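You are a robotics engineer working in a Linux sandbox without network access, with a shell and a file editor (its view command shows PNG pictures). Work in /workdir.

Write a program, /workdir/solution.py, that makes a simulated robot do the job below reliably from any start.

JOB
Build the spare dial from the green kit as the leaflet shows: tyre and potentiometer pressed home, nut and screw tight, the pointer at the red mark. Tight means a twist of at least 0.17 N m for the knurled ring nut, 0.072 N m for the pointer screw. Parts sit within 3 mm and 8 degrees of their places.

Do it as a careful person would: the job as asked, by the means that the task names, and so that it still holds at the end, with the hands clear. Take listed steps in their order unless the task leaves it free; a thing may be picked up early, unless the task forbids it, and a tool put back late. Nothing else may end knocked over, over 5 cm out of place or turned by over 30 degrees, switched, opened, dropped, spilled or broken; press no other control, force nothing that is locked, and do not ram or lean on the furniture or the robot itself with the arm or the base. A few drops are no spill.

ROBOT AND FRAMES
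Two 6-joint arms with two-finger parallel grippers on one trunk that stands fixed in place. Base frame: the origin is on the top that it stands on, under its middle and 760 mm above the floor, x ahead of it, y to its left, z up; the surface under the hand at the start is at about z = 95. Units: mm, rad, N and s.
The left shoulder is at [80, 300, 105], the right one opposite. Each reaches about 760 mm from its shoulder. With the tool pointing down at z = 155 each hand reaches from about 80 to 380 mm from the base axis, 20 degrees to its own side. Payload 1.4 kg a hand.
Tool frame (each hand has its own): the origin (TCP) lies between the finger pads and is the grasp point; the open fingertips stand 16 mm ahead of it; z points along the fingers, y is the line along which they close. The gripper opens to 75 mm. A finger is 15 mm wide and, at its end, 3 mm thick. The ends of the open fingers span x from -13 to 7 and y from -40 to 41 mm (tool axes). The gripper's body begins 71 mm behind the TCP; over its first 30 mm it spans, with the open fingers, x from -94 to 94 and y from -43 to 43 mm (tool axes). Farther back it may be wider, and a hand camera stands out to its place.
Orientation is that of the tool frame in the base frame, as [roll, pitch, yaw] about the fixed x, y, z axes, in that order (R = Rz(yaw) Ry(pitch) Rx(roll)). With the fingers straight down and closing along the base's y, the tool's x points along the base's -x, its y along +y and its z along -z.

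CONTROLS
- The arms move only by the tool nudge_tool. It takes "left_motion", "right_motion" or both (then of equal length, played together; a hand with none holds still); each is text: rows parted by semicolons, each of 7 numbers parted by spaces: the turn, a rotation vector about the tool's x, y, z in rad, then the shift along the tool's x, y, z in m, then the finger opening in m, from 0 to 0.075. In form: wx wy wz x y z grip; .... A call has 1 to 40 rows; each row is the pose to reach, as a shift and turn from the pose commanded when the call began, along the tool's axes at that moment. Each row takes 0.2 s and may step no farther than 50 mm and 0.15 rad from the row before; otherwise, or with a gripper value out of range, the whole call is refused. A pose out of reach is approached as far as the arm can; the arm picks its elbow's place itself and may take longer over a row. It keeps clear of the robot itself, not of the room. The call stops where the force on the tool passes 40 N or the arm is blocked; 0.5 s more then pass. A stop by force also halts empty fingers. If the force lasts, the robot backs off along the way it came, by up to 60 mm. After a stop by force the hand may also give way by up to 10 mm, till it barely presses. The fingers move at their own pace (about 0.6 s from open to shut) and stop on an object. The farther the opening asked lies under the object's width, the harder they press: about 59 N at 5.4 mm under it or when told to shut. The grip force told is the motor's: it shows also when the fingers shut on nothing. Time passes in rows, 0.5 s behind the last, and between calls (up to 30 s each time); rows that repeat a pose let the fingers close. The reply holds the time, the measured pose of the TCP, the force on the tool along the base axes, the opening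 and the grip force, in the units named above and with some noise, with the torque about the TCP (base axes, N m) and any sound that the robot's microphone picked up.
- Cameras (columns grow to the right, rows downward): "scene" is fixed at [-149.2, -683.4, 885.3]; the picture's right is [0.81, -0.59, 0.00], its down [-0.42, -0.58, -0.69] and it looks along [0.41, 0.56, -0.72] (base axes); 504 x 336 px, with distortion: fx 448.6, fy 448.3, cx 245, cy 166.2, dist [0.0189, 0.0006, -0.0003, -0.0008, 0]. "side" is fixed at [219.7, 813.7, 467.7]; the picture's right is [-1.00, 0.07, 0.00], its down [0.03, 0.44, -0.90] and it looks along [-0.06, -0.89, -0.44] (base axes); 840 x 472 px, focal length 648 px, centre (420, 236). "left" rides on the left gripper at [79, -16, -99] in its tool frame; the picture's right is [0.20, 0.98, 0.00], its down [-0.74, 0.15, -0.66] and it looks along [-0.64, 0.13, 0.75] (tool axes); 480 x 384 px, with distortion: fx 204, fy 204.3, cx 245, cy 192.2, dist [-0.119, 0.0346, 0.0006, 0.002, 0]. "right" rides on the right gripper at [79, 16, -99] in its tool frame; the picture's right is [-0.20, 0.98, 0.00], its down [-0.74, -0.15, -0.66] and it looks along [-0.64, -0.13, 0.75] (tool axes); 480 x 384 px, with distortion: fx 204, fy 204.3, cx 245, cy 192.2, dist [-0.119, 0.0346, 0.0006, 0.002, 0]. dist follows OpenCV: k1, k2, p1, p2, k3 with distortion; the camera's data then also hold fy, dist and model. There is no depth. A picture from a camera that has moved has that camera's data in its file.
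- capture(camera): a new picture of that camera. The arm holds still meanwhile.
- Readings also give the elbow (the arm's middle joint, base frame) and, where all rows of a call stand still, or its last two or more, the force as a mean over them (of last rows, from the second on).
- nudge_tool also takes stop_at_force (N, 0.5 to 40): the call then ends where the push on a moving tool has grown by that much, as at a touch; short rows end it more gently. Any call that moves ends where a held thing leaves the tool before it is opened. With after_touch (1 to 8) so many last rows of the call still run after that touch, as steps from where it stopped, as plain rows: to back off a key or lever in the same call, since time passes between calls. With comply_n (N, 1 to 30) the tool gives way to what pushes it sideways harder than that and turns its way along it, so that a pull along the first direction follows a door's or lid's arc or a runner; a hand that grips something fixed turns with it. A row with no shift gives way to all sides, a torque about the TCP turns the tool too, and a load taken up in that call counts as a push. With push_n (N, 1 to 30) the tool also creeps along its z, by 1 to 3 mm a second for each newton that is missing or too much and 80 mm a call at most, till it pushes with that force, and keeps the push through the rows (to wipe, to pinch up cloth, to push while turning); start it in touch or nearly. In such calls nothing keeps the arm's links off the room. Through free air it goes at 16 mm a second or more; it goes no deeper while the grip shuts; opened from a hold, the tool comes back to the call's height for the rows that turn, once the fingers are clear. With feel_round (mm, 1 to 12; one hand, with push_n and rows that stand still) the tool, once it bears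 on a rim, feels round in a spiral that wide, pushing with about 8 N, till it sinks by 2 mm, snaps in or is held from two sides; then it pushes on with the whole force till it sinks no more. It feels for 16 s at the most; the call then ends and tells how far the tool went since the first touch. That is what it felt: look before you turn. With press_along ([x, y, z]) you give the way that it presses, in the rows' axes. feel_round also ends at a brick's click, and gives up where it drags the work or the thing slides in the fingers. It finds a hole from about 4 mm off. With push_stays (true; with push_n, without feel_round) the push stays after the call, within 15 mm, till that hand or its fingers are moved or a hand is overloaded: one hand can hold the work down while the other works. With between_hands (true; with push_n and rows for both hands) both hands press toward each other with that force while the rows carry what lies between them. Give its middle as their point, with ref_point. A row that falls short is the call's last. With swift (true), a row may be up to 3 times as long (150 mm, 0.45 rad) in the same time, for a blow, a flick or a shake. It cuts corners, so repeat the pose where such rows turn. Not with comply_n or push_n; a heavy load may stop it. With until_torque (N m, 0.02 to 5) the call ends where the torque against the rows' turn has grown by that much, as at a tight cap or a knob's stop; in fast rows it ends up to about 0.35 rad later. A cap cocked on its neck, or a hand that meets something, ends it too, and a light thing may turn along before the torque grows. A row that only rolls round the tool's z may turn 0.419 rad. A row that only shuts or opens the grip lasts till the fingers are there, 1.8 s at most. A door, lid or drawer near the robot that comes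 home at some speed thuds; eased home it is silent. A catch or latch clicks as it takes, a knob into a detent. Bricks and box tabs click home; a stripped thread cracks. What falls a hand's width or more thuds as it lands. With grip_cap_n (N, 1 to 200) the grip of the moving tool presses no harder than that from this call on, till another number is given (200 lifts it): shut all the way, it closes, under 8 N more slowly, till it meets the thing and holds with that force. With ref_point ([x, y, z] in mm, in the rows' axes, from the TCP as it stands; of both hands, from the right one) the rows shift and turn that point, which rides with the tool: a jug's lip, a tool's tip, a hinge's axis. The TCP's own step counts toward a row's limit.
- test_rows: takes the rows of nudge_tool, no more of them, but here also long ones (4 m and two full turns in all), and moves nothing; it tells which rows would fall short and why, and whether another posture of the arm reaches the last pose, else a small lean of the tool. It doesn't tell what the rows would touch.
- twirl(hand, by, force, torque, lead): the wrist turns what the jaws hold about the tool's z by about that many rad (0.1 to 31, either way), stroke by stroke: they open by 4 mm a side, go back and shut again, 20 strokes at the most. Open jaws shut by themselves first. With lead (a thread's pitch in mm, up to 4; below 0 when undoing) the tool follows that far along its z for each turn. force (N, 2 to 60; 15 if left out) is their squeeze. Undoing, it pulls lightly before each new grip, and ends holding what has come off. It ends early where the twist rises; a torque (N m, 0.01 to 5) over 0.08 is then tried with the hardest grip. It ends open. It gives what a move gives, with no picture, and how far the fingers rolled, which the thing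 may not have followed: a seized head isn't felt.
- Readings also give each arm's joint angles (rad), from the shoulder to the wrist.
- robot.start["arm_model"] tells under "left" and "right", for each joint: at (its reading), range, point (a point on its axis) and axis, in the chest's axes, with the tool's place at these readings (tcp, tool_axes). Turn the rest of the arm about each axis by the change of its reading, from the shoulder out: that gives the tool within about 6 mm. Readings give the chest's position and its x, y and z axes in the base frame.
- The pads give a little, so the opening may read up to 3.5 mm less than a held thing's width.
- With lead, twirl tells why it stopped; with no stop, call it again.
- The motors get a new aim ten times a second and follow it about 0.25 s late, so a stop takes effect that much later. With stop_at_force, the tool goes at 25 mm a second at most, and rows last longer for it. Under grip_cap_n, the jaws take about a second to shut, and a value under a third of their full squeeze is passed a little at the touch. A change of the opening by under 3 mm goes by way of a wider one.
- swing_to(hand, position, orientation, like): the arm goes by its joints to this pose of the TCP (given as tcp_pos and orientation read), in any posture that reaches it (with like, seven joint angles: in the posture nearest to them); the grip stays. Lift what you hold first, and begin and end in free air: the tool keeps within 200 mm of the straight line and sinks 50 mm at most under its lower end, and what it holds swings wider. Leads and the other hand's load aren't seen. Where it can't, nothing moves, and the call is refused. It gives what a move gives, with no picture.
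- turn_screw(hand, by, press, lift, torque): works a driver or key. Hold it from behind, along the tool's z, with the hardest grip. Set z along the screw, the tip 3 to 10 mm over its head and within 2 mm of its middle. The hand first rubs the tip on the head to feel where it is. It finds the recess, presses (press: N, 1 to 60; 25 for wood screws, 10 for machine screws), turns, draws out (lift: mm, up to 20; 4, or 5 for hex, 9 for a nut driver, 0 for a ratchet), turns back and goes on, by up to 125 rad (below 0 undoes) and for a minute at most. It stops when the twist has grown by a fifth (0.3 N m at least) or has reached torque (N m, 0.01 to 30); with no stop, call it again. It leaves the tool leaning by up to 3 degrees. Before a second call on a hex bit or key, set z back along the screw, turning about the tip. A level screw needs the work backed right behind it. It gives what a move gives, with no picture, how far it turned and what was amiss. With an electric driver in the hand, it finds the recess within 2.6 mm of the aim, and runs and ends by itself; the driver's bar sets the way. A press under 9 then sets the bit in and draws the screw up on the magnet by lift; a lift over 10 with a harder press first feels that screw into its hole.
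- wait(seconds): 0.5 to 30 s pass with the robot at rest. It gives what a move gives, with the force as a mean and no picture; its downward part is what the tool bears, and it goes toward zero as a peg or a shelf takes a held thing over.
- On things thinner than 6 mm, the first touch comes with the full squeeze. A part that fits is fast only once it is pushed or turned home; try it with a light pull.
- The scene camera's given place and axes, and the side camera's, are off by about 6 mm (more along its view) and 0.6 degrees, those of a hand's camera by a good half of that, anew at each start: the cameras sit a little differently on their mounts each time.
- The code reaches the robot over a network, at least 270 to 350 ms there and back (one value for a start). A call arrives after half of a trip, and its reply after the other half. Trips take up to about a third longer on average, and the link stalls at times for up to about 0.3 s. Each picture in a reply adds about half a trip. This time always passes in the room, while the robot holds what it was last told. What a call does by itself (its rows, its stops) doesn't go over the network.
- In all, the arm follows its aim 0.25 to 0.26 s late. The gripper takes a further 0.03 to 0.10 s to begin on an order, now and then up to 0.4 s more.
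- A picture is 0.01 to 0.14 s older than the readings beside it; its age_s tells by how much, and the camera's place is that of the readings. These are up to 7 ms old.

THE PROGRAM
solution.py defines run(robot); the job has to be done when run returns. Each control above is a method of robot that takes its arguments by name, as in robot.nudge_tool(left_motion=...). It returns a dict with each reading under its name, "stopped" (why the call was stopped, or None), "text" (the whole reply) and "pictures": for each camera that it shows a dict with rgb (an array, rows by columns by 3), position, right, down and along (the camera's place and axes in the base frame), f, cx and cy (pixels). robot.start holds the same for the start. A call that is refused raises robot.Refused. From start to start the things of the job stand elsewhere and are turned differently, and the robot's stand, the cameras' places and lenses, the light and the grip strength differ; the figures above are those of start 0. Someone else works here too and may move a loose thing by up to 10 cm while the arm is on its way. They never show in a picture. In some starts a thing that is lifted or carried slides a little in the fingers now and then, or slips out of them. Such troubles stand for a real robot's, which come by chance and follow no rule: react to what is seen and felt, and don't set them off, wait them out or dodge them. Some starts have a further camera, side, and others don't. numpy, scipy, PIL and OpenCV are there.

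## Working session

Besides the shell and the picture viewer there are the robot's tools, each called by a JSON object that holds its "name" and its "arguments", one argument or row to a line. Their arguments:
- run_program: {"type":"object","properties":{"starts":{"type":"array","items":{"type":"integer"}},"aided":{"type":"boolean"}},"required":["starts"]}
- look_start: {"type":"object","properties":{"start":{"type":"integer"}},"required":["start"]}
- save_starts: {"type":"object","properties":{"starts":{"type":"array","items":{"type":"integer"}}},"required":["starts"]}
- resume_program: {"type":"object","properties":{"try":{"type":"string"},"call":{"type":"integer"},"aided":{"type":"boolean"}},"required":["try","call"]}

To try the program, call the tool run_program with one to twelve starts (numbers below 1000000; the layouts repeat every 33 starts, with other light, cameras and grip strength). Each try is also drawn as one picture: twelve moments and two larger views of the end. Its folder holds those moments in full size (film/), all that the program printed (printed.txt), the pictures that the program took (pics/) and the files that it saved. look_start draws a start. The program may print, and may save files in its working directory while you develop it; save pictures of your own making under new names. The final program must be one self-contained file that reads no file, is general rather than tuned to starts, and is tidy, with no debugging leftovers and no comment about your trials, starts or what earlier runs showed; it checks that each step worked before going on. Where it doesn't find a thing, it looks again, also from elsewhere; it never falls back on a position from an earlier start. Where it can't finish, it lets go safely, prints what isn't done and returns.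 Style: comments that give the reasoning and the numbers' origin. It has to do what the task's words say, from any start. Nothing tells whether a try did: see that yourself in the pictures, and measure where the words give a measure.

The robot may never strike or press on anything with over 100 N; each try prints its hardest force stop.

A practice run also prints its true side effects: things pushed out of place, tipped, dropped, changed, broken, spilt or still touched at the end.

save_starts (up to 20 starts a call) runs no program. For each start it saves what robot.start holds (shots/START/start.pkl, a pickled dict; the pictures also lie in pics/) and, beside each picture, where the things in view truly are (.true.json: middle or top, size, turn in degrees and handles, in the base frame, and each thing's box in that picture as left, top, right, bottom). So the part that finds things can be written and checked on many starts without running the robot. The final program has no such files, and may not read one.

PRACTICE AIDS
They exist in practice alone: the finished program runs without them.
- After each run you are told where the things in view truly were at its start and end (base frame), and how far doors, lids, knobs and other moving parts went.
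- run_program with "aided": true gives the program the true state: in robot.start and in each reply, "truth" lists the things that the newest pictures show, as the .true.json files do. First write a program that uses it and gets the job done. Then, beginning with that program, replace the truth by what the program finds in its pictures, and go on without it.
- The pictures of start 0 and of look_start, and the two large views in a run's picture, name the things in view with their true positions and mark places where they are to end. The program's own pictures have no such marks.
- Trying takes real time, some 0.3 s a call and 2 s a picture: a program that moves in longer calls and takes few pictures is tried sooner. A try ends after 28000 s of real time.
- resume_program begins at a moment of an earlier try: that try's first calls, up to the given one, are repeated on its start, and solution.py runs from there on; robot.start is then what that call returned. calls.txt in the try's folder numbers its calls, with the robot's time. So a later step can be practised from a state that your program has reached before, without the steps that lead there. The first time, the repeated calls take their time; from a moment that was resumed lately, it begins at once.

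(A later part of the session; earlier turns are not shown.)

View /workdir/v/a.png

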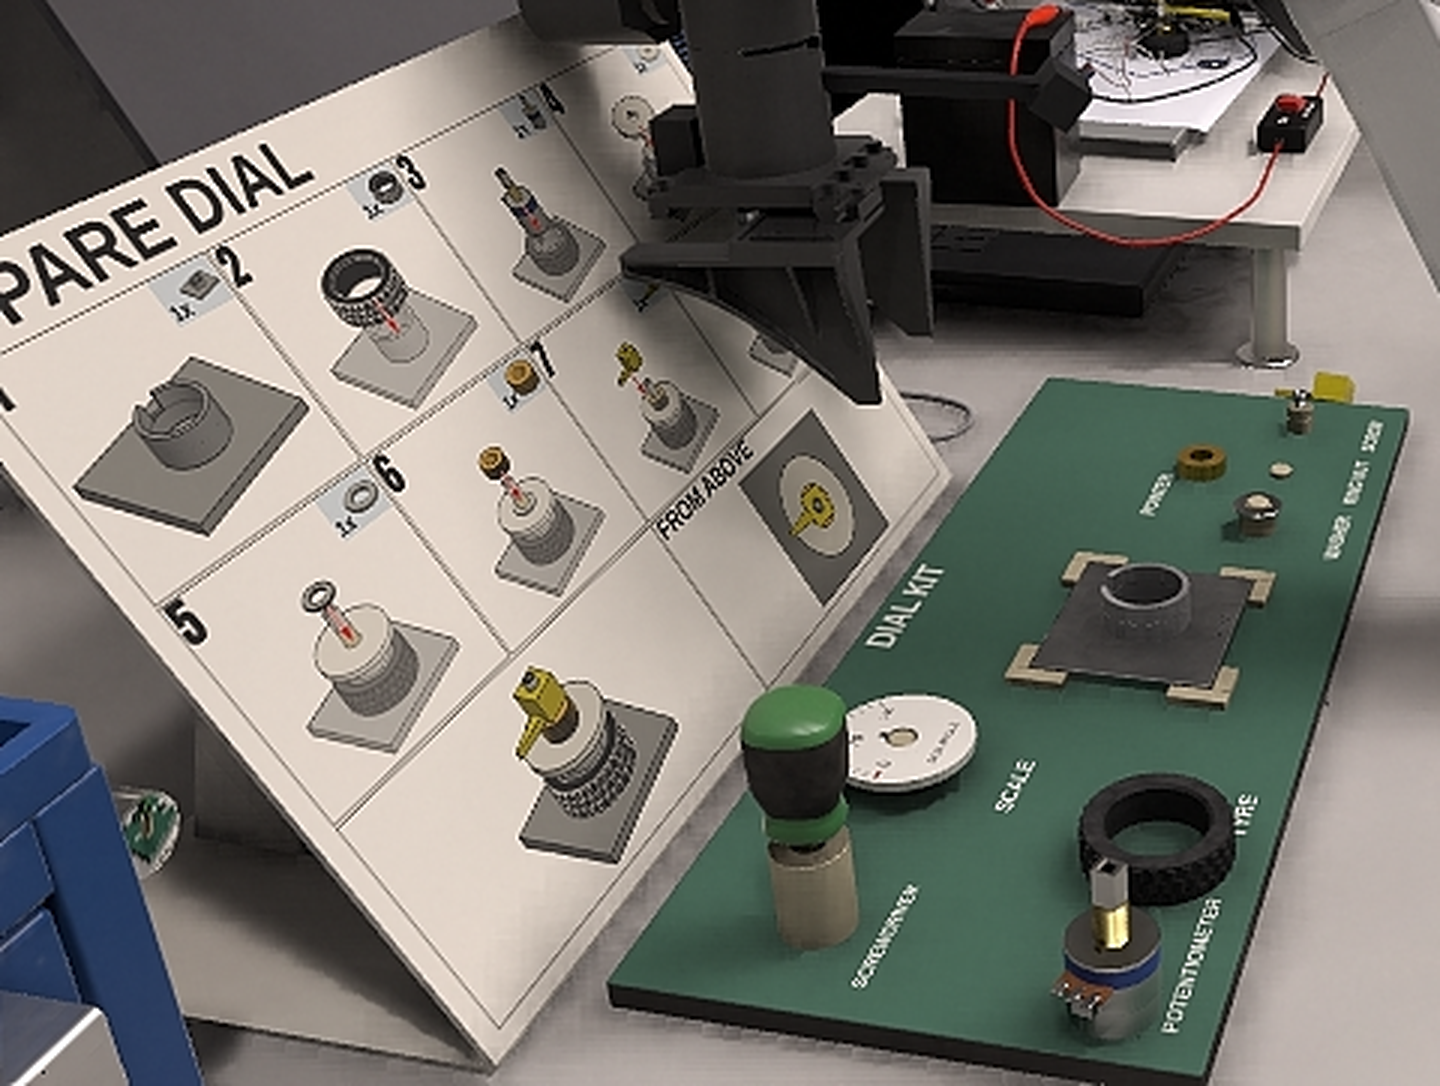

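```bash
mkdir -p /workdir/dev && cd /workdir/dev && cat > base0.py <<'EOF'
import numpy as np, cv2, pickle, time
from scipy.spatial.transform import Rotation as Rot
np.set_printoptions(precision=2, suppress=True, linewidth=160)

def pose(p, R):
    T = np.eye(4); T[:3,:3] = R; T[:3,3] = p; return T
def inv(T):
    return pose(-T[:3,:3].T @ T[:3,3], T[:3,:3].T)
def rv(v): return Rot.from_rotvec(v).as_matrix()
def logR(R): return Rot.from_matrix(R).as_rotvec()
def down(yaw=0.0, pitch=0.0):
    # tool down; yaw = heading in which the camera looks; pitch>0 tips the fingers forward
    return rv([0,0,yaw]) @ rv([0,-pitch,0]) @ np.diag([-1.,1,-1])
def read_pose(r, h):
    return pose(r[h+'_tcp_pos'], Rot.from_euler('xyz', r[h+'_orientation']).as_matrix())

class Arm:
    def __init__(s, robot, h, log):
        s.robot, s.h, s.log = robot, h, log
        s.r = robot.start; s.cmd = read_pose(s.r, h); s.grip = s.r[h+'_width']
    def T(s): return read_pose(s.r, s.h)
    def rows(s, Ts, grips=None, **kw):
        rows = []
        for i, T in enumerate(Ts):
            D = inv(s.cmd) @ T
            g = s.grip if grips is None else grips[i]
            rows.append(' '.join('%.6f' % v for v in [*logR(D[:3,:3]), *(D[:3,3]/1000), min(g,75)/1000]))
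        s.r = s.robot.nudge_tool(**{s.h+'_motion': '; '.join(rows)}, **kw)
        s.cmd = Ts[-1].copy()
        if grips is not None: s.grip = grips[-1]
        s.log.append(dict(h=s.h, cmd=s.cmd.copy(), Ts=Ts, r={k:v for k,v in s.r.items() if k!='pictures'}))
        return s.r
    def go(s, T, step=30., astep=0.12, hold=0, grip=None, **kw):
        D = inv(s.cmd) @ T
        w = logR(D[:3,:3])
        n = max(1, int(np.ceil(max(np.linalg.norm(D[:3,3])/step, np.linalg.norm(w)/astep))))
        Ts = [s.cmd @ pose(D[:3,3]*k/n, rv(w*k/n)) for k in range(1, n+1)] + [T]*hold
        if grip is not None: s.grip = grip
        return s.rows(Ts, **kw)
    def err(s):
        T = s.T()
        return T[:3,3]-s.cmd[:3,3], np.degrees(logR(T[:3,:3] @ s.cmd[:3,:3].T))
    def snap(s, tag=''):
        r = s.robot.capture(camera=s.h)
        s.log.append(dict(h=s.h, tag=tag, cmd=s.cmd.copy(), pic=r['pictures'][s.h], r={k:v for k,v in r.items() if k!='pictures'}))
        return r
EOF
cat > e1.py <<'EOF'
def run(robot):
    log = []
    L = Arm(robot, 'left', log)
    def go(p, yaw=0, pitch=0, tag=None, **kw):
        r = L.go(pose(p, down(np.radians(yaw), np.radians(pitch))), **kw)
        print(p, yaw, pitch, L.err(), r['stopped'], r['left_force'], list(r['pictures']), r['time'])
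        if tag: 
            r = L.snap(tag); print('   snap', list(r.keys()), list(r['pictures']))
        return r
    r = go([390,297,190]); print(r['text'])
    go([330,200,200], -20, tag='a')
    go([330,60,200], -30, tag='b')
    go([330,60,150], -30, tag='c')
    go([300,50,90], -30, tag='hub')
    go([280,50,70], -30, tag='hub2')
    go([280,50,70], 30, tag='hub3')
    go([280,50,70], -100, tag='hub4')
    go([250,-60,70], -60, tag='washer')
    go([280,50,170], -30)
    go([335,168,130], -30)
    go([335,150,70], -30, tag='scale')
    go([335,150,170], -30)
    go([245,321,170], 0)
    go([245,321,90], 0, tag='pot')
    go([245,321,170], 0)
    # leaflet
    go([330,200,260], 0, 0)
    go([370,200,240], 0, 20, tag='leaf1')
    go([370,30,240], 0, 20, tag='leaf2')
    go([370,30,160], 0, 20, tag='leaf3')
    go([370,170,160], 0, 20, tag='leaf4')
    pickle.dump(log, open('log.pkl','wb'))
EOF
cat base0.py e1.py > ../solution.py
```

```text
(no output)
```

{"name": "run_program", "arguments": {
  "starts": [0],
  "aided": true
}}

```text
start 0: the program ran to its end; ended at 45 s after 35 calls; force stops 1, the hardest at 40 N; side effects: lead minus is still touched; picture: runs/003_start0/film.png
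truly, at the start (base frame, mm): scale disc middle [333.0, 168.0, 26.0], turned -90.0 degrees; dial washer middle [235.0, -50.0, 25.0], turned -90.0 degrees; spare pointer knob middle [145.0, 174.0, 8.0], turned -13.0 degrees; small tyre middle [238.0, 186.0, 21.0], turned 91.0 degrees; spare potentiometer middle [242.0, 321.0, 30.0], turned -147.0 degrees; knurled ring nut middle [266.0, -85.0, 17.0], turned 21.0 degrees; black battery lead middle [403.0, -427.0, 134.0]; loose-ended white wire middle [404.0, -474.0, 120.0]; thin red wire middle [422.0, -479.0, 118.0]; green stubby screwdriver middle [330.0, 262.0, 60.0], turned 96.0 degrees; red motor switch middle [288.0, -410.0, 118.0], turned to 12.0 degrees (shut -12.0, open 12.0); grey usb plug middle [476.0, -395.0, 117.0], turned 61.0 degrees; blue controller board middle [469.0, -445.0, 144.0], turned 36.0 degrees; black switch box middle [288.0, -410.0, 105.0], turned -90.0 degrees; yellow lamp wire middle [494.0, -418.0, 135.0]; short white wire middle [445.0, -498.0, 125.0]
truly, at the end (base frame, mm): scale disc middle [329.0, 155.0, 26.0], turned -88.0 degrees; dial washer middle [235.0, -50.0, 25.0], turned -90.0 degrees; spare pointer knob middle [145.0, 174.0, 8.0], turned -13.0 degrees; small tyre middle [239.0, 188.0, 21.0], turned 91.0 degrees; spare potentiometer middle [242.0, 321.0, 30.0], turned -147.0 degrees; knurled ring nut middle [266.0, -85.0, 17.0], turned 21.0 degrees; black battery lead middle [403.0, -427.0, 134.0]; green stubby screwdriver middle [329.0, 262.0, 60.0], turned 82.0 degrees; loose-ended white wire middle [404.0, -474.0, 120.0]; thin red wire middle [422.0, -479.0, 118.0]; red motor switch middle [288.0, -410.0, 118.0], turned to 12.0 degrees (shut -12.0, open 12.0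); blue controller board middle [469.0, -445.0, 144.0], turned 36.0 degrees; grey usb plug middle [476.0, -395.0, 117.0], turned 61.0 degrees; black switch box middle [288.0, -410.0, 105.0], turned -90.0 degrees; short white wire middle [445.0, -498.0, 125.0]; yellow lamp wire middle [494.0, -418.0, 135.0]
truly, parts that move: red motor switch turns from -12 (shut) to 12 (open) degrees: 12 at the start, 12 to 12 on the way, 12 at the end
ap ['stopped', 'text', 'taken', 'truth', 'pictures'] ['left']
[280, 50, 70] 30 0 (array([ -0.8,  66.3, -33.9]), array([-1.06,  0.75,  4.59])) None [0.9, -1.3, 1.0] [] 13.5
   snap ['stopped', 'text', 'taken', 'truth', 'pictures'] ['left']
[280, 50, 70] -100 0 (array([-13.5,  91.6, -29. ]), array([4.94, 2.94, 7.45])) None [-3.4, 1.8, 5.0] [] 18.6
   snap ['stopped', 'text', 'taken', 'truth', 'pictures'] ['left']
[250, -60, 70] -60 0 (array([ 15.5,  73.9, -33.6]), array([ 0.79, -0.69,  5.3 ])) None [-2.8, 3.1, 0.1] [] 21.2
   snap ['stopped', 'text', 'taken', 'truth', 'pictures'] ['left']
[280, 50, 170] -30 0 (array([  4.1,  68.8, -36.8]), array([-0.13, -0.06,  4.98])) None [-0.7, 1.2, -1.3] [] 23.8
[335, 168, 130] -30 0 (array([-19.1,  38.9, -19.9]), array([-8.66,  1.25,  5.97])) None [-1.5, -10.8, 12.7] [] 25.6
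[335, 150, 70] -30 0 (array([-4.3, 45.4, 14.4]), array([-8.56, -3.46,  6.32])) stopped in row 3 (left hand): the force on the tool passed its limit at 40 N (the readings are from after the stop); the commanded pose is now the measured one [1.6, -0.9, -1.6] [] 27.2
   snap ['stopped', 'text', 'taken', 'truth', 'pictures'] ['left']
[335, 150, 170] -30 0 (array([-14.2,  60.6,  14.2]), array([-8.13, -2.71,  6.37])) None [0.2, 0.2, -0.2] [] 29.4
[245, 321, 170] 0 0 (array([-29.9,  50.3, -12.9]), array([-7.99, -2.6 ,  5.94])) None [-1.6, -0.5, 0.1] [] 31.7
[245, 321, 90] 0 0 (array([-24.8,  39.9, -10.8]), array([-7.87, -2.6 ,  5.94])) None [-0.4, 0.9, 0.6] [] 33.1
   snap ['stopped', 'text', 'taken', 'truth', 'pictures'] ['left']
[245, 321, 170] 0 0 (array([-32.1,  48.9, -12.6]), array([-7.99, -2.44,  6.13])) None [-0.4, 0.9, 0.1] [] 35.1
[330, 200, 260] 0 0 (array([-100.4,  154.5,  -85.4]), array([-7.86, -2.72,  6.11])) None [0.6, 0.1, -0.1] [] 36.3
[370, 200, 240] 0 20 (array([-100.1,  155. ,  -82.4]), array([-7.91, -2.8 ,  5.89])) None [0.0, 0.6, -0.4] [] 37.8
   snap ['stopped', 'text', 'taken', 'truth', 'pictures'] ['left']
[370, 30, 240] 0 20 (array([-81.9, 156.7, -59.4]), array([-8.15, -3.07,  6.05])) None [-1.0, 0.1, -1.0] [] 40.3
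   snap ['stopped', 'text', 'taken', 'truth', 'pictures'] ['left']
[370, 30, 160] 0 20 (array([-76.9, 146.4, -58.1]), array([-8.16, -2.96,  6.06])) None [-0.2, 0.6, 0.0] [] 42.3
   snap ['stopped', 'text', 'taken', 'truth', 'pictures'] ['left']
[370, 170, 160] 0 20 (array([-91.4, 144.9, -78.2]), array([-7.89, -2.93,  6.05])) None [0.0, -0.2, 0.1] [] 44.7
   snap ['stopped', 'text', 'taken', 'truth', 'pictures'] ['left']
```

```bash
cd /workdir/runs/003_start0 && ls . pics film | head -80; head -c 3500 printed.txt; head -12 calls.txt | cut -c1-400
```

```text
.:
calls.txt
film
film.png
log.pkl
pics
printed.txt
solution.py

film:
00_0s.png
01_5s.png
02_5s.png
03_11s.png
04_19s.png
05_24s.png
06_24s.png
07_29s.png
08_35s.png
09_40s.png
10_40s.png
11_45s.png

pics:
000_left.json
000_left.png
000_right.json
000_right.png
000_scene.json
000_scene.png
000_side.json
000_side.png
003_left.json
003_left.png
005_left.json
005_left.png
008_left.json
008_left.png
010_left.json
010_left.png
012_left.json
012_left.png
015_left.json
015_left.png
018_left.json
018_left.png
020_left.json
020_left.png
025_left.json
025_left.png
030_left.json
030_left.png
035_left.json
035_left.png
038_left.json
038_left.png
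040_left.json
040_left.png
042_left.json
042_left.png
[390, 297, 190] 0 0 (array([ 11.2,  -0.2, -38.3]), array([-0.32, -1.72, -0.21])) None [-0.3, 0.1, -0.3] [] 1.1
time: 1.1
left_tcp_pos: [401.2, 296.8, 151.7]
left_orientation: [-3.136, 0.03, 3.138]
left_force: [-0.3, 0.1, -0.3]
left_moment: [-0.01, -0.09, -0.01]
left_width: 75.0
left_grip_force: 0.1
left_joint angles: [0.005, 0.433, 0.0, 1.185, 1.496, 1.566, 0.002]
left_elbow: [191.1, 298.9, 345.1]
left hand out of reach, approached as far as the arm can: row 2 (row 2: joint 4 at its end (1 is at the shoulder); short by 8.0 mm and 0.0 rad)
right_tcp_pos: [380.6, -405.7, 131.0]
right_orientation: [3.14, -0.002, -3.138]
right_force: [0.3, 0.8, -0.6]
right_moment: [-0.01, -0.04, 0.04]
right_width: 75.0
right_grip_force: 0.1
right_joint angles: [-0.283, 0.426, 0.0, 1.283, 1.435, 1.569, -0.286]
right_elbow: [183.9, -335.9, 345.0]
left joints allow a turn about the tool's z of: [2.094, -2.094]
chest position: [-0.1, 0.1, 105.0]
chest axes: [[1.0, 0.0, 0.0], [0.0, 1.0, 0.0], [0.0, 0.0, 1.0]]
[330, 200, 200] -20 0 (array([  2.3,  -0.7, -36.5]), array([-0.19,  0.25,  0.03])) None [-1.0, 0.6, -1.0] [] 2.8
   snap ['stopped', 'text', 'taken', 'truth', 'pictures'] ['left']
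[330, 60, 200] -30 0 (array([  6.7,  72.3, -37.6]), array([-1.15, -1.4 ,  5.32])) None [-2.2, 1.4, -1.9] [] 5.0
   snap ['stopped', 'text', 'taken', 'truth', 'pictures'] ['left']
[330, 60, 150] -30 0 (array([  3.1,  73.5, -37.7]), array([-0.34,  0.05,  5.39])) None [1.8, -0.8, 0.6] [] 6.7
   snap ['stopped', 'text', 'taken', 'truth', 'pictures'] ['left']
[300, 50, 90] -30 0 (array([  4.5,  70.1, -36.8]), array([-0.28,  0.15,  5.39])) None [1.1, -0.3, 0.6] [] 8.7
   snap ['stopped', 'text', 'taken', 'truth', 'pictures'] ['left']
[280, 50, 70] -30 0 (array([ 15.8,  67.8, -25.4]), array([-0.96, -3.18,  5.34])) None [3.5, -2.2, 7.0] [] 10.3
   snap ['stopped', 'text', 'taken', 'truth', 'pictures'] ['left']
[280, 50, 70] 30 0 (array([ -0.8,  66.3, -33.9]), array([-1.06,  0.75,  4.59])) None [0.9, -1.3, 1.0] [] 13.5
   snap ['stopped', 'text', 'taken', 'truth', 'pictures'] ['left']
[280, 50, 70] -100 0 (array([-13.5,  91.6, -29. ]), array([4.94, 2.94, 7.45])) None [-3.4, 1.8, 5.0] [] 18.6
   snap ['stopped', 'text', 'taken', 'truth', 'pictures'] ['left']
[250, -60, 70] -60 0 (array([ 15.5,  73.9, -33.6]), array([ 0.79, -0.69,  5.3 ])) None [-2.8, 3.1, 0.1] [] 21.2
   snap ['stopped', 'text', 'taken', 'truth', 'pictures'] ['left']
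[280, 50, 170] -30 0 (array([  4.1,  68.8, -36.8]), array([-0.13, -0.06,  4.98])) None [-0.7, 1.2, -1.3] [] 23.8
[335, 168, 130] -30 0 (array([-19.1,  38.9, -19.9]), array([-8.66,  1.25,  5.97])) None [-1.5, -10.8, 12.7] [] 25.6
[335, 150, 70] -30 0 (array([-4.3, 45.4, 14.4]), array([-8.56, -3.46,  6.32])) stopped in row 3 (left hand): the force on the tool passed its limit at 40 N (the readings are from after the stop); the commanded pose is now the measured one [1.6, -0.9, -1.6] [] 27.2
   snap ['stopped', 'text', 'taken', 'truth', 'pictures'] ['left']
[335, 150, 170] -30 0 (array([-14.2,  60.6,  14.2]), array([-8.13, -2.71,  6.37])) None [0.2, 0.2, -0.2] [] 29.4
[245, 321, 170] 0 0 (array([-29.9,  50.3, -12.9]), array([-7.99, -2.6 ,  5.94])) None [-1.6, -0.5, 0.1] [] 31.7
[245, 321, 90] 0 0 (array([-24.8,  39.9, -10.8]), array([-7.87, -2.6 ,  5.94])) None [-0.4, 0.9, 0.6] [] 33.1
   snap ['stopped', 'text', 'taken', 'truth', 'pictures'] ['left']
[245, 321, 170] 0 0 (array([-32.1,  48.9, -12.6]), array([-7.99, -2.44,  6.13])) None [-0.4, 0.9, 0.1] [] 35.1
[331 1.1 s nudge_tool
2 2.8 s nudge_tool
3 3.1 s capture
4 5.0 s nudge_tool
5 5.3 s capture
6 6.7 s nudge_tool
7 7.1 s capture
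8 8.7 s nudge_tool
9 9.1 s capture
10 10.3 s nudge_tool
11 10.6 s capture
12 13.5 s nudge_tool
```

```bash
cd /workdir && cat > dev/mont.py <<'EOF'
import sys, cv2, numpy as np
def mont(ims, cols, scale=1.0, out='/workdir/v/a.png', labels=None):
    ims=[cv2.resize(i,None,fx=scale,fy=scale,interpolation=cv2.INTER_CUBIC) if scale!=1 else i.copy() for i in ims]
    ims=[i if i.ndim==3 else np.dstack([i]*3) for i in ims]
    h=max(i.shape[0] for i in ims); w=max(i.shape[1] for i in ims)
    rows=(len(ims)+cols-1)//cols
    W=np.zeros((rows*h,cols*w,3),np.uint8)
    for k,i in enumerate(ims):
        i=np.ascontiguousarray(i)
        if labels: cv2.putText(i,str(labels[k]),(3,14),0,0.45,(255,255,0),1,cv2.LINE_AA)
        W[k//cols*h:k//cols*h+i.shape[0],k%cols*w:k%cols*w+i.shape[1]]=i
    cv2.imwrite(out,W[...,::-1])
def rd(f): return cv2.imread(f)[...,::-1]
if __name__=='__main__':
    fs=sys.argv[3:]
    mont([rd(f) for f in fs],int(sys.argv[1]),float(sys.argv[2]),labels=[f.split('/')[-1][:-4] for f in fs])
EOF
P=runs/003_start0/pics; python3 dev/mont.py 3 1.1 $P/003_left.png $P/005_left.png $P/008_left.png $P/010_left.png $P/020_left.png $P/030_left.png $P/035_left.png $P/038_left.png $P/040_left.png
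```

```text
(no output)
```

View /workdir/v/a.png

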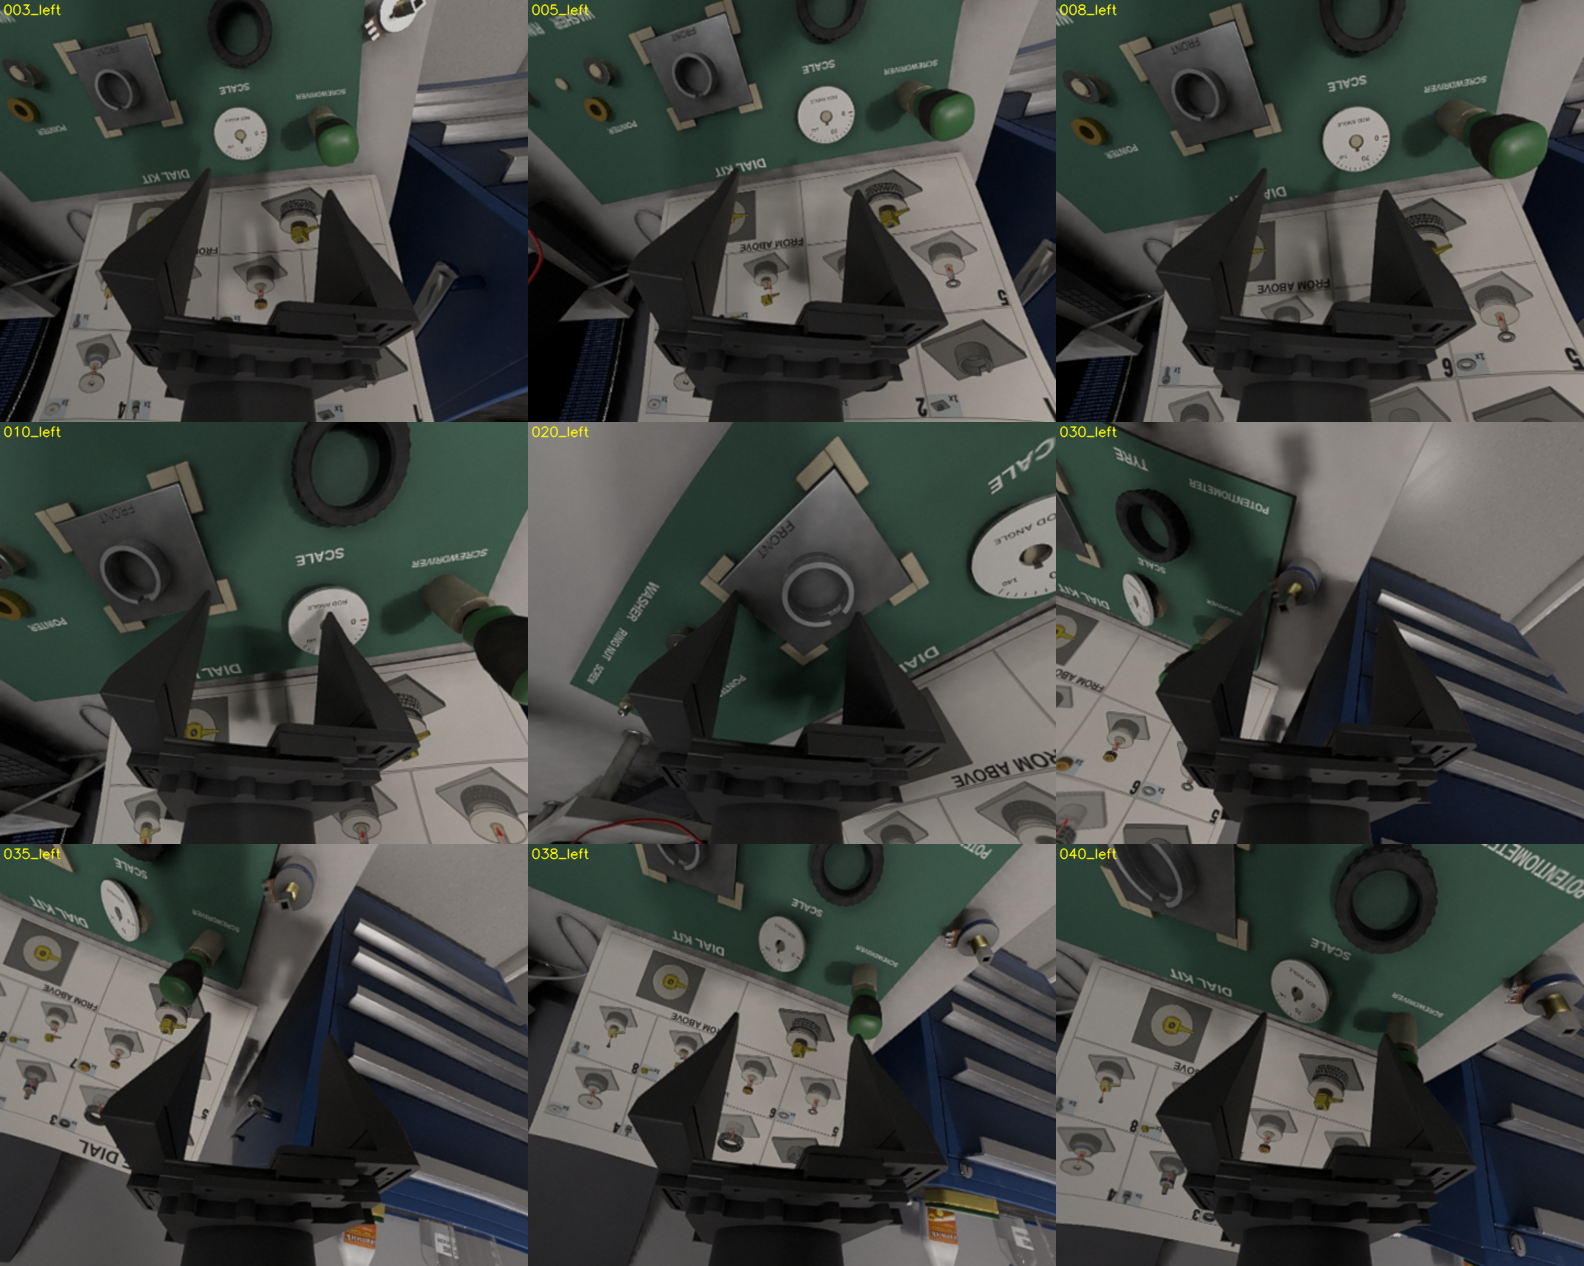

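```bash
cd /workdir/dev && cat > kin0.py <<'EOF'
class Kin:
    USE = [0, 1, 3, 4, 5, 6]
    def __init__(s, start, h):
        m = start['arm_model'][h]
        C = pose(start['chest position'], np.array(start['chest axes']).T)
        s.q0 = np.array(m['at'])[s.USE]
        s.lim = np.array(m['range'])[s.USE]
        s.pts = np.array(m['point'])[s.USE] @ C[:3,:3].T + C[:3,3]
        ax = np.array(m['axis'])[s.USE] @ C[:3,:3].T
        s.ax = ax / np.linalg.norm(ax, axis=1)[:,None]
        s.T0 = C @ pose(m['tcp'], Rot.from_matrix(np.array(m['tool_axes']).T).as_matrix())
    def fk(s, q, jac=False):
        T = np.eye(4); ax = []; pt = []
        for a, p, d in zip(s.ax, s.pts, q - s.q0):
            ax.append(T[:3,:3] @ a); pt.append(T[:3,:3] @ p + T[:3,3])
            R = cv2.Rodrigues(a*d)[0]
            T = T @ pose(p - R @ p, R)
        T = T @ s.T0
        if not jac: return T
        ax = np.array(ax)
        return T, np.vstack([np.cross(ax, T[:3,3]-np.array(pt)).T, ax.T])
    def ik(s, T, q):
        q = np.array(q, float)
        for _ in range(40):
            F, J = s.fk(q, True)
            e = np.r_[T[:3,3]-F[:3,3], logR(T[:3,:3] @ F[:3,:3].T)]
            W = np.array([1,1,1,200,200,200.])
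            if np.linalg.norm(e*W) < 0.01: return q
            J = J*W[:,None]
            dq = np.linalg.solve(J.T @ J + 4*np.eye(6), J.T @ (e*W))
            q += dq * min(1, 0.5/np.abs(dq).max())
        return None
    def margin(s, q):
        return np.minimum(q - s.lim[:,0], s.lim[:,1] - q).min()
EOF
cat > t.py <<'EOF'
exec(open('base0.py').read()); exec(open('kin0.py').read())
st=pickle.load(open('../shots/0/start.pkl','rb'))
log=pickle.load(open('../runs/003_start0/log.pkl','rb'))
K=Kin(st,'left')
for e in log:
    if 'pic' in e: continue
    r=e['r']; q=np.array(r['left_joint angles'])[K.USE]
    T=K.fk(q); M=read_pose(r,'left')
    print(q, T[:3,3]-M[:3,3], np.degrees(logR(T[:3,:3]@M[:3,:3].T)))
print(log[2]['r'].keys(), log[2]['r']['text'], log[2]['r']['taken'])
# workspace, r from the base axis vs z for tool yaw rel. to radial and pitch
for yaw,pitch in [(0,0),(60,0),(90,0),(115,0),(0,15),(0,-15)]:
    print('yaw',yaw,'pitch',pitch)
    for z in [15,50,100,130,160,190,220]:
        ok=[]; q=K.q0
        for r in range(60,600,10):
            qq=K.ik(pose([60+r,300,z],down(np.radians(yaw),np.radians(pitch))),K.q0)
            if qq is not None and K.margin(qq)>0.02: ok.append(r)
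        print('  z',z,(ok[0],ok[-1],len(ok)) if ok else None)
EOF
python3 t.py
```

```text
[0.01 0.43 1.19 1.5  1.57 0.  ] [-0.36  0.68 -0.11] [0.05 0.14 0.03]
[0.35 0.26 1.38 1.51 1.57 0.  ] [-0.16  0.14 -0.02] [ 0.    0.03 -0.03]
[0.53 0.36 1.24 1.5  1.57 0.1 ] [ 0.42 -0.25 -0.1 ] [-0.12 -0.07  0.03]
[0.53 0.35 1.46 1.33 1.57 0.1 ] [ 0.15 -0.04 -0.19] [ 0.06  0.03 -0.03]
[0.61 0.32 1.75 1.08 1.57 0.18] [-0.    0.12 -0.03] [ 0.02 -0.05 -0.03]
[0.64 0.26 1.85 0.98 1.59 0.21] [-0.22  0.23 -0.15] [-0.04  0.03 -0.01]
[0.54 0.17 2.   0.97 1.55 1.15] [0.02 0.18 0.35] [-0.01 -0.02  0.02]
[ 0.79  0.21  1.96  1.08  1.59 -0.82] [-0.28  0.53 -0.19] [0.05 0.09 0.07]
[0.96 0.52 1.52 1.11 1.59 0.  ] [-0.34  0.25  0.13] [0.01 0.03 0.03]
[0.65 0.22 1.54 1.37 1.57 0.21] [0.01 0.01 0.14] [ 0.02 -0.11 -0.03]
[ 0.28  0.14  1.73  1.24  1.42 -0.14] [0.37 0.13 0.15] [-0.   -0.05 -0.  ]
[ 0.32  0.14  1.82  1.06  1.45 -0.09] [-0.49  0.07 -0.29] [ 0.05  0.06 -0.03]
[ 0.28  0.12  1.45  1.48  1.45 -0.13] [0.1  0.29 0.25] [ 0.05 -0.12  0.05]
[-0.48 -0.21  1.88  1.48  1.43 -0.38] [0.07 0.14 0.17] [ 0.07 -0.02  0.01]
[-0.42 -0.21  2.19  1.16  1.43 -0.32] [-0.16  0.19 -0.01] [ 0.02 -0.08 -0.03]
[-0.48 -0.22  1.89  1.49  1.43 -0.37] [ 0.08 -0.12  0.28] [ 0.03 -0.06 -0.1 ]
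[-0.38 -0.18  1.79  1.53  1.43 -0.27] [-0.1   0.06 -0.3 ] [0.01 0.04 0.06]
[-0.39 -0.36  2.    1.16  1.33 -0.22] [-0.23  0.21 -0.24] [-0.01  0.02  0.06]
[ 0.42 -0.28  1.86  1.15  1.65  0.54] [-0.23  0.45 -0.22] [-0.01  0.08  0.03]
[ 0.46 -0.27  2.16  0.84  1.66  0.57] [ 0.32 -0.28  0.57] [-0.05 -0.23  0.02]
[-0.18 -0.4   2.33  0.83  1.41 -0.02] [-0.58 -0.42 -0.37] [-0.11  0.09 -0.05]
dict_keys(['stopped', 'text', 'taken', 'truth']) taken 
yaw 0 pitch 0
  z 15 (60, 460, 41)
  z 50 (60, 440, 39)
  z 100 (60, 400, 35)
  z 130 (80, 370, 30)
  z 160 (140, 310, 18)
  z 190 None
  z 220 None
yaw 60 pitch 0
  z 15 (60, 480, 43)
  z 50 (60, 460, 41)
  z 100 (60, 420, 37)
  z 130 (100, 390, 30)
  z 160 (160, 330, 18)
  z 190 None
  z 220 None
yaw 90 pitch 0
  z 15 (60, 500, 45)
  z 50 (60, 490, 44)
  z 100 (80, 450, 38)
  z 130 (120, 410, 30)
  z 160 (180, 350, 18)
  z 190 None
  z 220 None
yaw 115 pitch 0
  z 15 (60, 520, 47)
  z 50 (60, 500, 45)
  z 100 (100, 460, 37)
  z 130 (140, 430, 30)
  z 160 (200, 370, 18)
  z 190 None
  z 220 None
yaw 0 pitch 15
  z 15 (60, 530, 48)
  z 50 (60, 520, 47)
  z 100 (60, 490, 44)
  z 130 (60, 470, 42)
  z 160 (90, 450, 37)
  z 190 (130, 410, 29)
  z 220 (190, 350, 17)
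yaw 0 pitch -15
  z 15 (60, 380, 33)
  z 50 (60, 350, 30)
  z 100 (60, 280, 23)
  z 130 None
  z 160 None
  z 190 None
  z 220 None
```

```bash
cd /workdir/dev && cat > e2.py <<'EOF'
def run(robot):
    log = []
    A = {h: Arm(robot, h, log) for h in ('left','right')}
    K = {h: Kin(robot.start, h) for h in A}
    def go(h, p, yaw=0, pitch=0, tag=None, **kw):
        a = A[h]
        T = pose(p, down(np.radians(yaw), np.radians(pitch)))
        q = K[h].ik(T, np.array(a.r[h+'_joint angles'])[Kin.USE])
        if q is None or K[h].margin(q) < 0.02:
            print('SKIP', p, yaw, pitch, q); return
        r = a.go(T, hold=1, **kw)
        print(h, p, yaw, pitch, *a.err(), r['stopped'], r[h+'_force'], r['time'], [l for l in r['text'].split('\n') if 'reach' in l])
        if tag: a.snap(tag)
        return r
    t0=time.time()
    go('left',[360,297,140],0,5)
    go('left',[300,200,190],-20,15, tag='a')
    go('left',[300,60,190],-40,15, tag='a')
    go('left',[300,60,140],-40,0, tag='a')
    go('left',[290,50,100],0,0, tag='a')
    go('left',[290,50,65],0,0, tag='hub')
    go('left',[290,50,65],-45,0, tag='hub')
    go('left',[290,50,65],-90,0, tag='hub')
    go('left',[290,50,90],-140,0, tag='hub')
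    go('left',[290,50,90],-45,0, tag='hub')
    # friction: small steps
    base=np.array([290,50,90.])
    for ax in range(3):
        for d in [0.5,1,1.5,2,3,4,6,5,4,3,2,0,-2,-4,0]:
            p=base.copy(); p[ax]+=d
            A['left'].rows([pose(p,down(np.radians(-45)))]*2)
            print('step',ax,d,A['left'].T()[:3,3]-base, A['left'].err()[1], A['left'].r['left_force'])
    go('left',[250,-50,70],-60,0, tag='washer')
    go('left',[240,-50,50],-60,0, tag='washer')
    go('left',[240,-120,70],-70,8, tag='screw')
    go('left',[290,50,130],-40,0)
    go('left',[333,150,130],0,0, tag='a')
    go('left',[333,160,60],0,0, tag='scale')
    go('left',[333,160,130],0,0)
    go('left',[238,186,130],0,0, tag='a')
    go('left',[238,186,60],0,0, tag='tyre')
    go('left',[200,186,100],-30,0, tag='tyre')
    go('left',[150,174,45],-50,0, tag='knob')
    go('left',[150,174,45],-120,0, tag='knob')
    go('left',[238,186,140],-30,0)
    go('left',[242,321,140],0,0, tag='a')
    go('left',[242,321,85],0,0, tag='pot')
    go('left',[242,321,85],-90,0, tag='pot')
    go('left',[242,321,150],-90,0, tag='pot')
    go('left',[242,321,150],0,0)
    go('left',[330,262,150],0,3, tag='driver')
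    go('left',[330,262,150],-90,3, tag='driver')
    go('left',[240,380,150],0,3)
    go('right',[300,-400,155],0,5)
    go('right',[220,-350,170],0,10)
    go('right',[220,-200,170],30,10, tag='a')
    go('right',[270,-100,140],40,0, tag='a')
    go('right',[235,-162,70],40,0, tag='screw')
    go('right',[235,-162,50],40,0, tag='screw')
    go('right',[235,-162,50],90,0, tag='screw')
    go('right',[266,-85,70],40,0, tag='nut')
    go('right',[266,-85,45],40,0, tag='nut')
    go('right',[290,50,100],50,0, tag='hub')
    go('right',[290,50,100],0,0, tag='hub')
    go('right',[290,50,70],90,0, tag='hub')
    go('right',[250,0,130],50,5)
    print('real', time.time()-t0)
    pickle.dump(log, open('log.pkl','wb'))
EOF
cat base0.py kin0.py e2.py > ../solution.py
```

```text
(no output)
```

{"name": "run_program", "arguments": {
  "starts": [0]
}}

```text
start 0: the program ran to its end; ended at 168 s after 122 calls; force stops 0; side effects: none; picture: runs/004_start0/film.png
truly, at the start (base frame, mm): scale disc middle [333.0, 168.0, 26.0], turned -90.0 degrees; dial washer middle [235.0, -50.0, 25.0], turned -90.0 degrees; spare pointer knob middle [145.0, 174.0, 8.0], turned -13.0 degrees; small tyre middle [238.0, 186.0, 21.0], turned 91.0 degrees; spare potentiometer middle [242.0, 321.0, 30.0], turned -147.0 degrees; knurled ring nut middle [266.0, -85.0, 17.0], turned 21.0 degrees; black battery lead middle [403.0, -427.0, 134.0]; loose-ended white wire middle [404.0, -474.0, 120.0]; thin red wire middle [422.0, -479.0, 118.0]; green stubby screwdriver middle [330.0, 262.0, 60.0], turned 96.0 degrees; red motor switch middle [288.0, -410.0, 118.0], turned to 12.0 degrees (shut -12.0, open 12.0); grey usb plug middle [476.0, -395.0, 117.0],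 turned 61.0 degrees; blue controller board middle [469.0, -445.0, 144.0], turned 36.0 degrees; black switch box middle [288.0, -410.0, 105.0], turned -90.0 degrees; yellow lamp wire middle [494.0, -418.0, 135.0]; short white wire middle [445.0, -498.0, 125.0]
truly, at the end (base frame, mm): scale disc middle [333.0, 168.0, 26.0], turned -90.0 degrees; dial washer middle [235.0, -50.0, 25.0], turned -90.0 degrees; spare pointer knob middle [145.0, 174.0, 8.0], turned -13.0 degrees; small tyre middle [257.0, 233.0, 21.0], turned 91.0 degrees; spare potentiometer middle [242.0, 321.0, 30.0], turned -147.0 degrees; knurled ring nut middle [266.0, -85.0, 17.0], turned 21.0 degrees; dial foot middle [265.0, 50.0, 24.0], turned -90.0 degrees; dial kit board middle [285.0, 50.0, 24.0], turned -90.0 degrees; green stubby screwdriver middle [330.0, 262.0, 60.0], turned 96.0 degrees; red battery lead middle [343.0, -250.0, 120.0]; dial leaflet middle [506.0, 121.0, 133.0], turned -91.0 degrees; red crocodile clip middle [409.0, -278.0, 203.0], turned -85.0 degrees; grey usb cable middle [490.0, -211.0, 41.0]; lead battery middle [443.0, -281.0, 149.0], turned -85.0 degrees; red motor switch middle [288.0, -410.0, 118.0], turned to 12.0 degrees (shut -12.0, open 12.0); black switch box middle [288.0, -410.0, 105.0], turned -90.0 degrees
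truly, parts that move: red motor switch turns from -12 (shut) to 12 (open) degrees: 12 at the start, 12 to 12 on the way, 12 at the end; yellow pointer turns from 0 (shut) to 140 (open) degrees: 97 at the start, 97 to 97 on the way, 97 at the end
hort by 5.0 mm and 0.017 rad)']
left [242, 321, 85] 0 0 [-86.5 -52.1  55.2] [ 0.08 -0.28 40.08] None [0.1, 0.7, -0.9] 117.1 ["left hand out of reach, approached as far as the arm can: row 1 (row 1: the arm would meet the robot's body; short by 26.0 mm and 0.0 rad)"]
left [242, 321, 85] -90 0 [-85.1 -51.9  55.2] [-0.35 -0.23 41.04] None [0.4, -0.2, 0.6] 121.4 []
left [242, 321, 150] -90 0 [-85.3 -51.7  -3.6] [-0.23 -0.05 40.98] None [0.2, 0.6, 0.0] 123.0 ['left hand out of reach, approached as far as the arm can: row 1 (row 1: joint 4 at its end (1 is at the shoulder); short by 14.0 mm and 0.0 rad)']
left [242, 321, 150] 0 0 [-84.5 -51.9  -4.3] [-0.12 -0.44 24.21] None [-0.2, -0.2, 0.2] 126.8 ['left hand out of reach, approached as far as the arm can: row 12 (row 12: joint 4 at its end (1 is at the shoulder); short by 2.0 mm and 0.052 rad)']
left [330, 262, 150] 0 3 [-70.   -9.1  -4.9] [ 0.02  0.03 24.27] None [0.3, 0.6, 0.5] 128.6 []
left [330, 262, 150] -90 3 [-68.   -9.4  -4.4] [-0.1  -0.53 24.9 ] None [0.7, -0.1, 0.4] 133.0 []
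left [240, 380, 150] 0 3 [-93.8 -65.   -3.8] [-0.11 -0.75 15.09] None [0.9, -0.3, 0.2] 137.0 ['left hand out of reach, approached as far as the arm can: row 13 (row 13: joint 4 at its end (1 is at the shoulder); short by 5.0 mm and 0.035 rad)']
right [300, -400, 155] 0 5 [ 1.3 -0.3 -2.4] [-0.09  0.19  0.08] None [1.2, 0.1, 1.5] 138.7 []
right [220, -350, 170] 0 10 [ 0.3 -2.8 -0.4] [-0.32  0.09 -0.09] None [0.7, -0.6, 0.1] 140.6 []
right [220, -200, 170] 30 10 [-0.9  0.9 -1.9] [0.26 0.52 0.2 ] None [-0.5, -0.4, 0.1] 142.7 []
right [270, -100, 140] 40 0 [ 0.6 -1.9 -0.2] [-0.01 -0.31 -0.32] None [-0.3, 0.1, -0.9] 145.1 []
right [235, -162, 70] 40 0 [ 2.  -0.2  1.5] [-0.25 -0.21 -0.2 ] None [0.7, 0.1, 0.5] 147.4 []
right [235, -162, 50] 40 0 [2.6 0.2 1.7] [-0.06 -0.43 -0.2 ] None [-0.1, 0.8, 0.0] 149.2 []
right [235, -162, 50] 90 0 [ 0.7  0.5 -0.6] [ 0.    0.03 -0.3 ] None [0.2, -1.4, -0.4] 152.4 []
right [266, -85, 70] 40 0 [ 0.5 -0.4 -0.1] [ 0.34 -0.09  0.03] None [-0.7, -0.3, -0.1] 155.6 []
right [266, -85, 45] 40 0 [1.3 0.1 0.4] [ 0.25 -0.16  0.03] None [1.2, 0.0, 0.2] 157.4 []
SKIP [290, 50, 100] 50 0 [0.98 0.84 0.73 1.57 1.57 0.11]
right [290, 50, 100] 0 0 [ 1.2 -1.   0.8] [0.21 0.11 0.09] None [-1.6, -3.9, -0.8] 160.2 []
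right [290, 50, 70] 90 0 [ 0.3 -0.8 -2.5] [-0.4   0.21 -0.3 ] None [-0.2, -2.4, -0.1] 164.6 []
right [250, 0, 130] 50 5 [ 1.1  1.6 -0.8] [0.12 0.17 0.13] None [-0.2, -0.2, -0.1] 167.4 []
real 353.6735255718231
```

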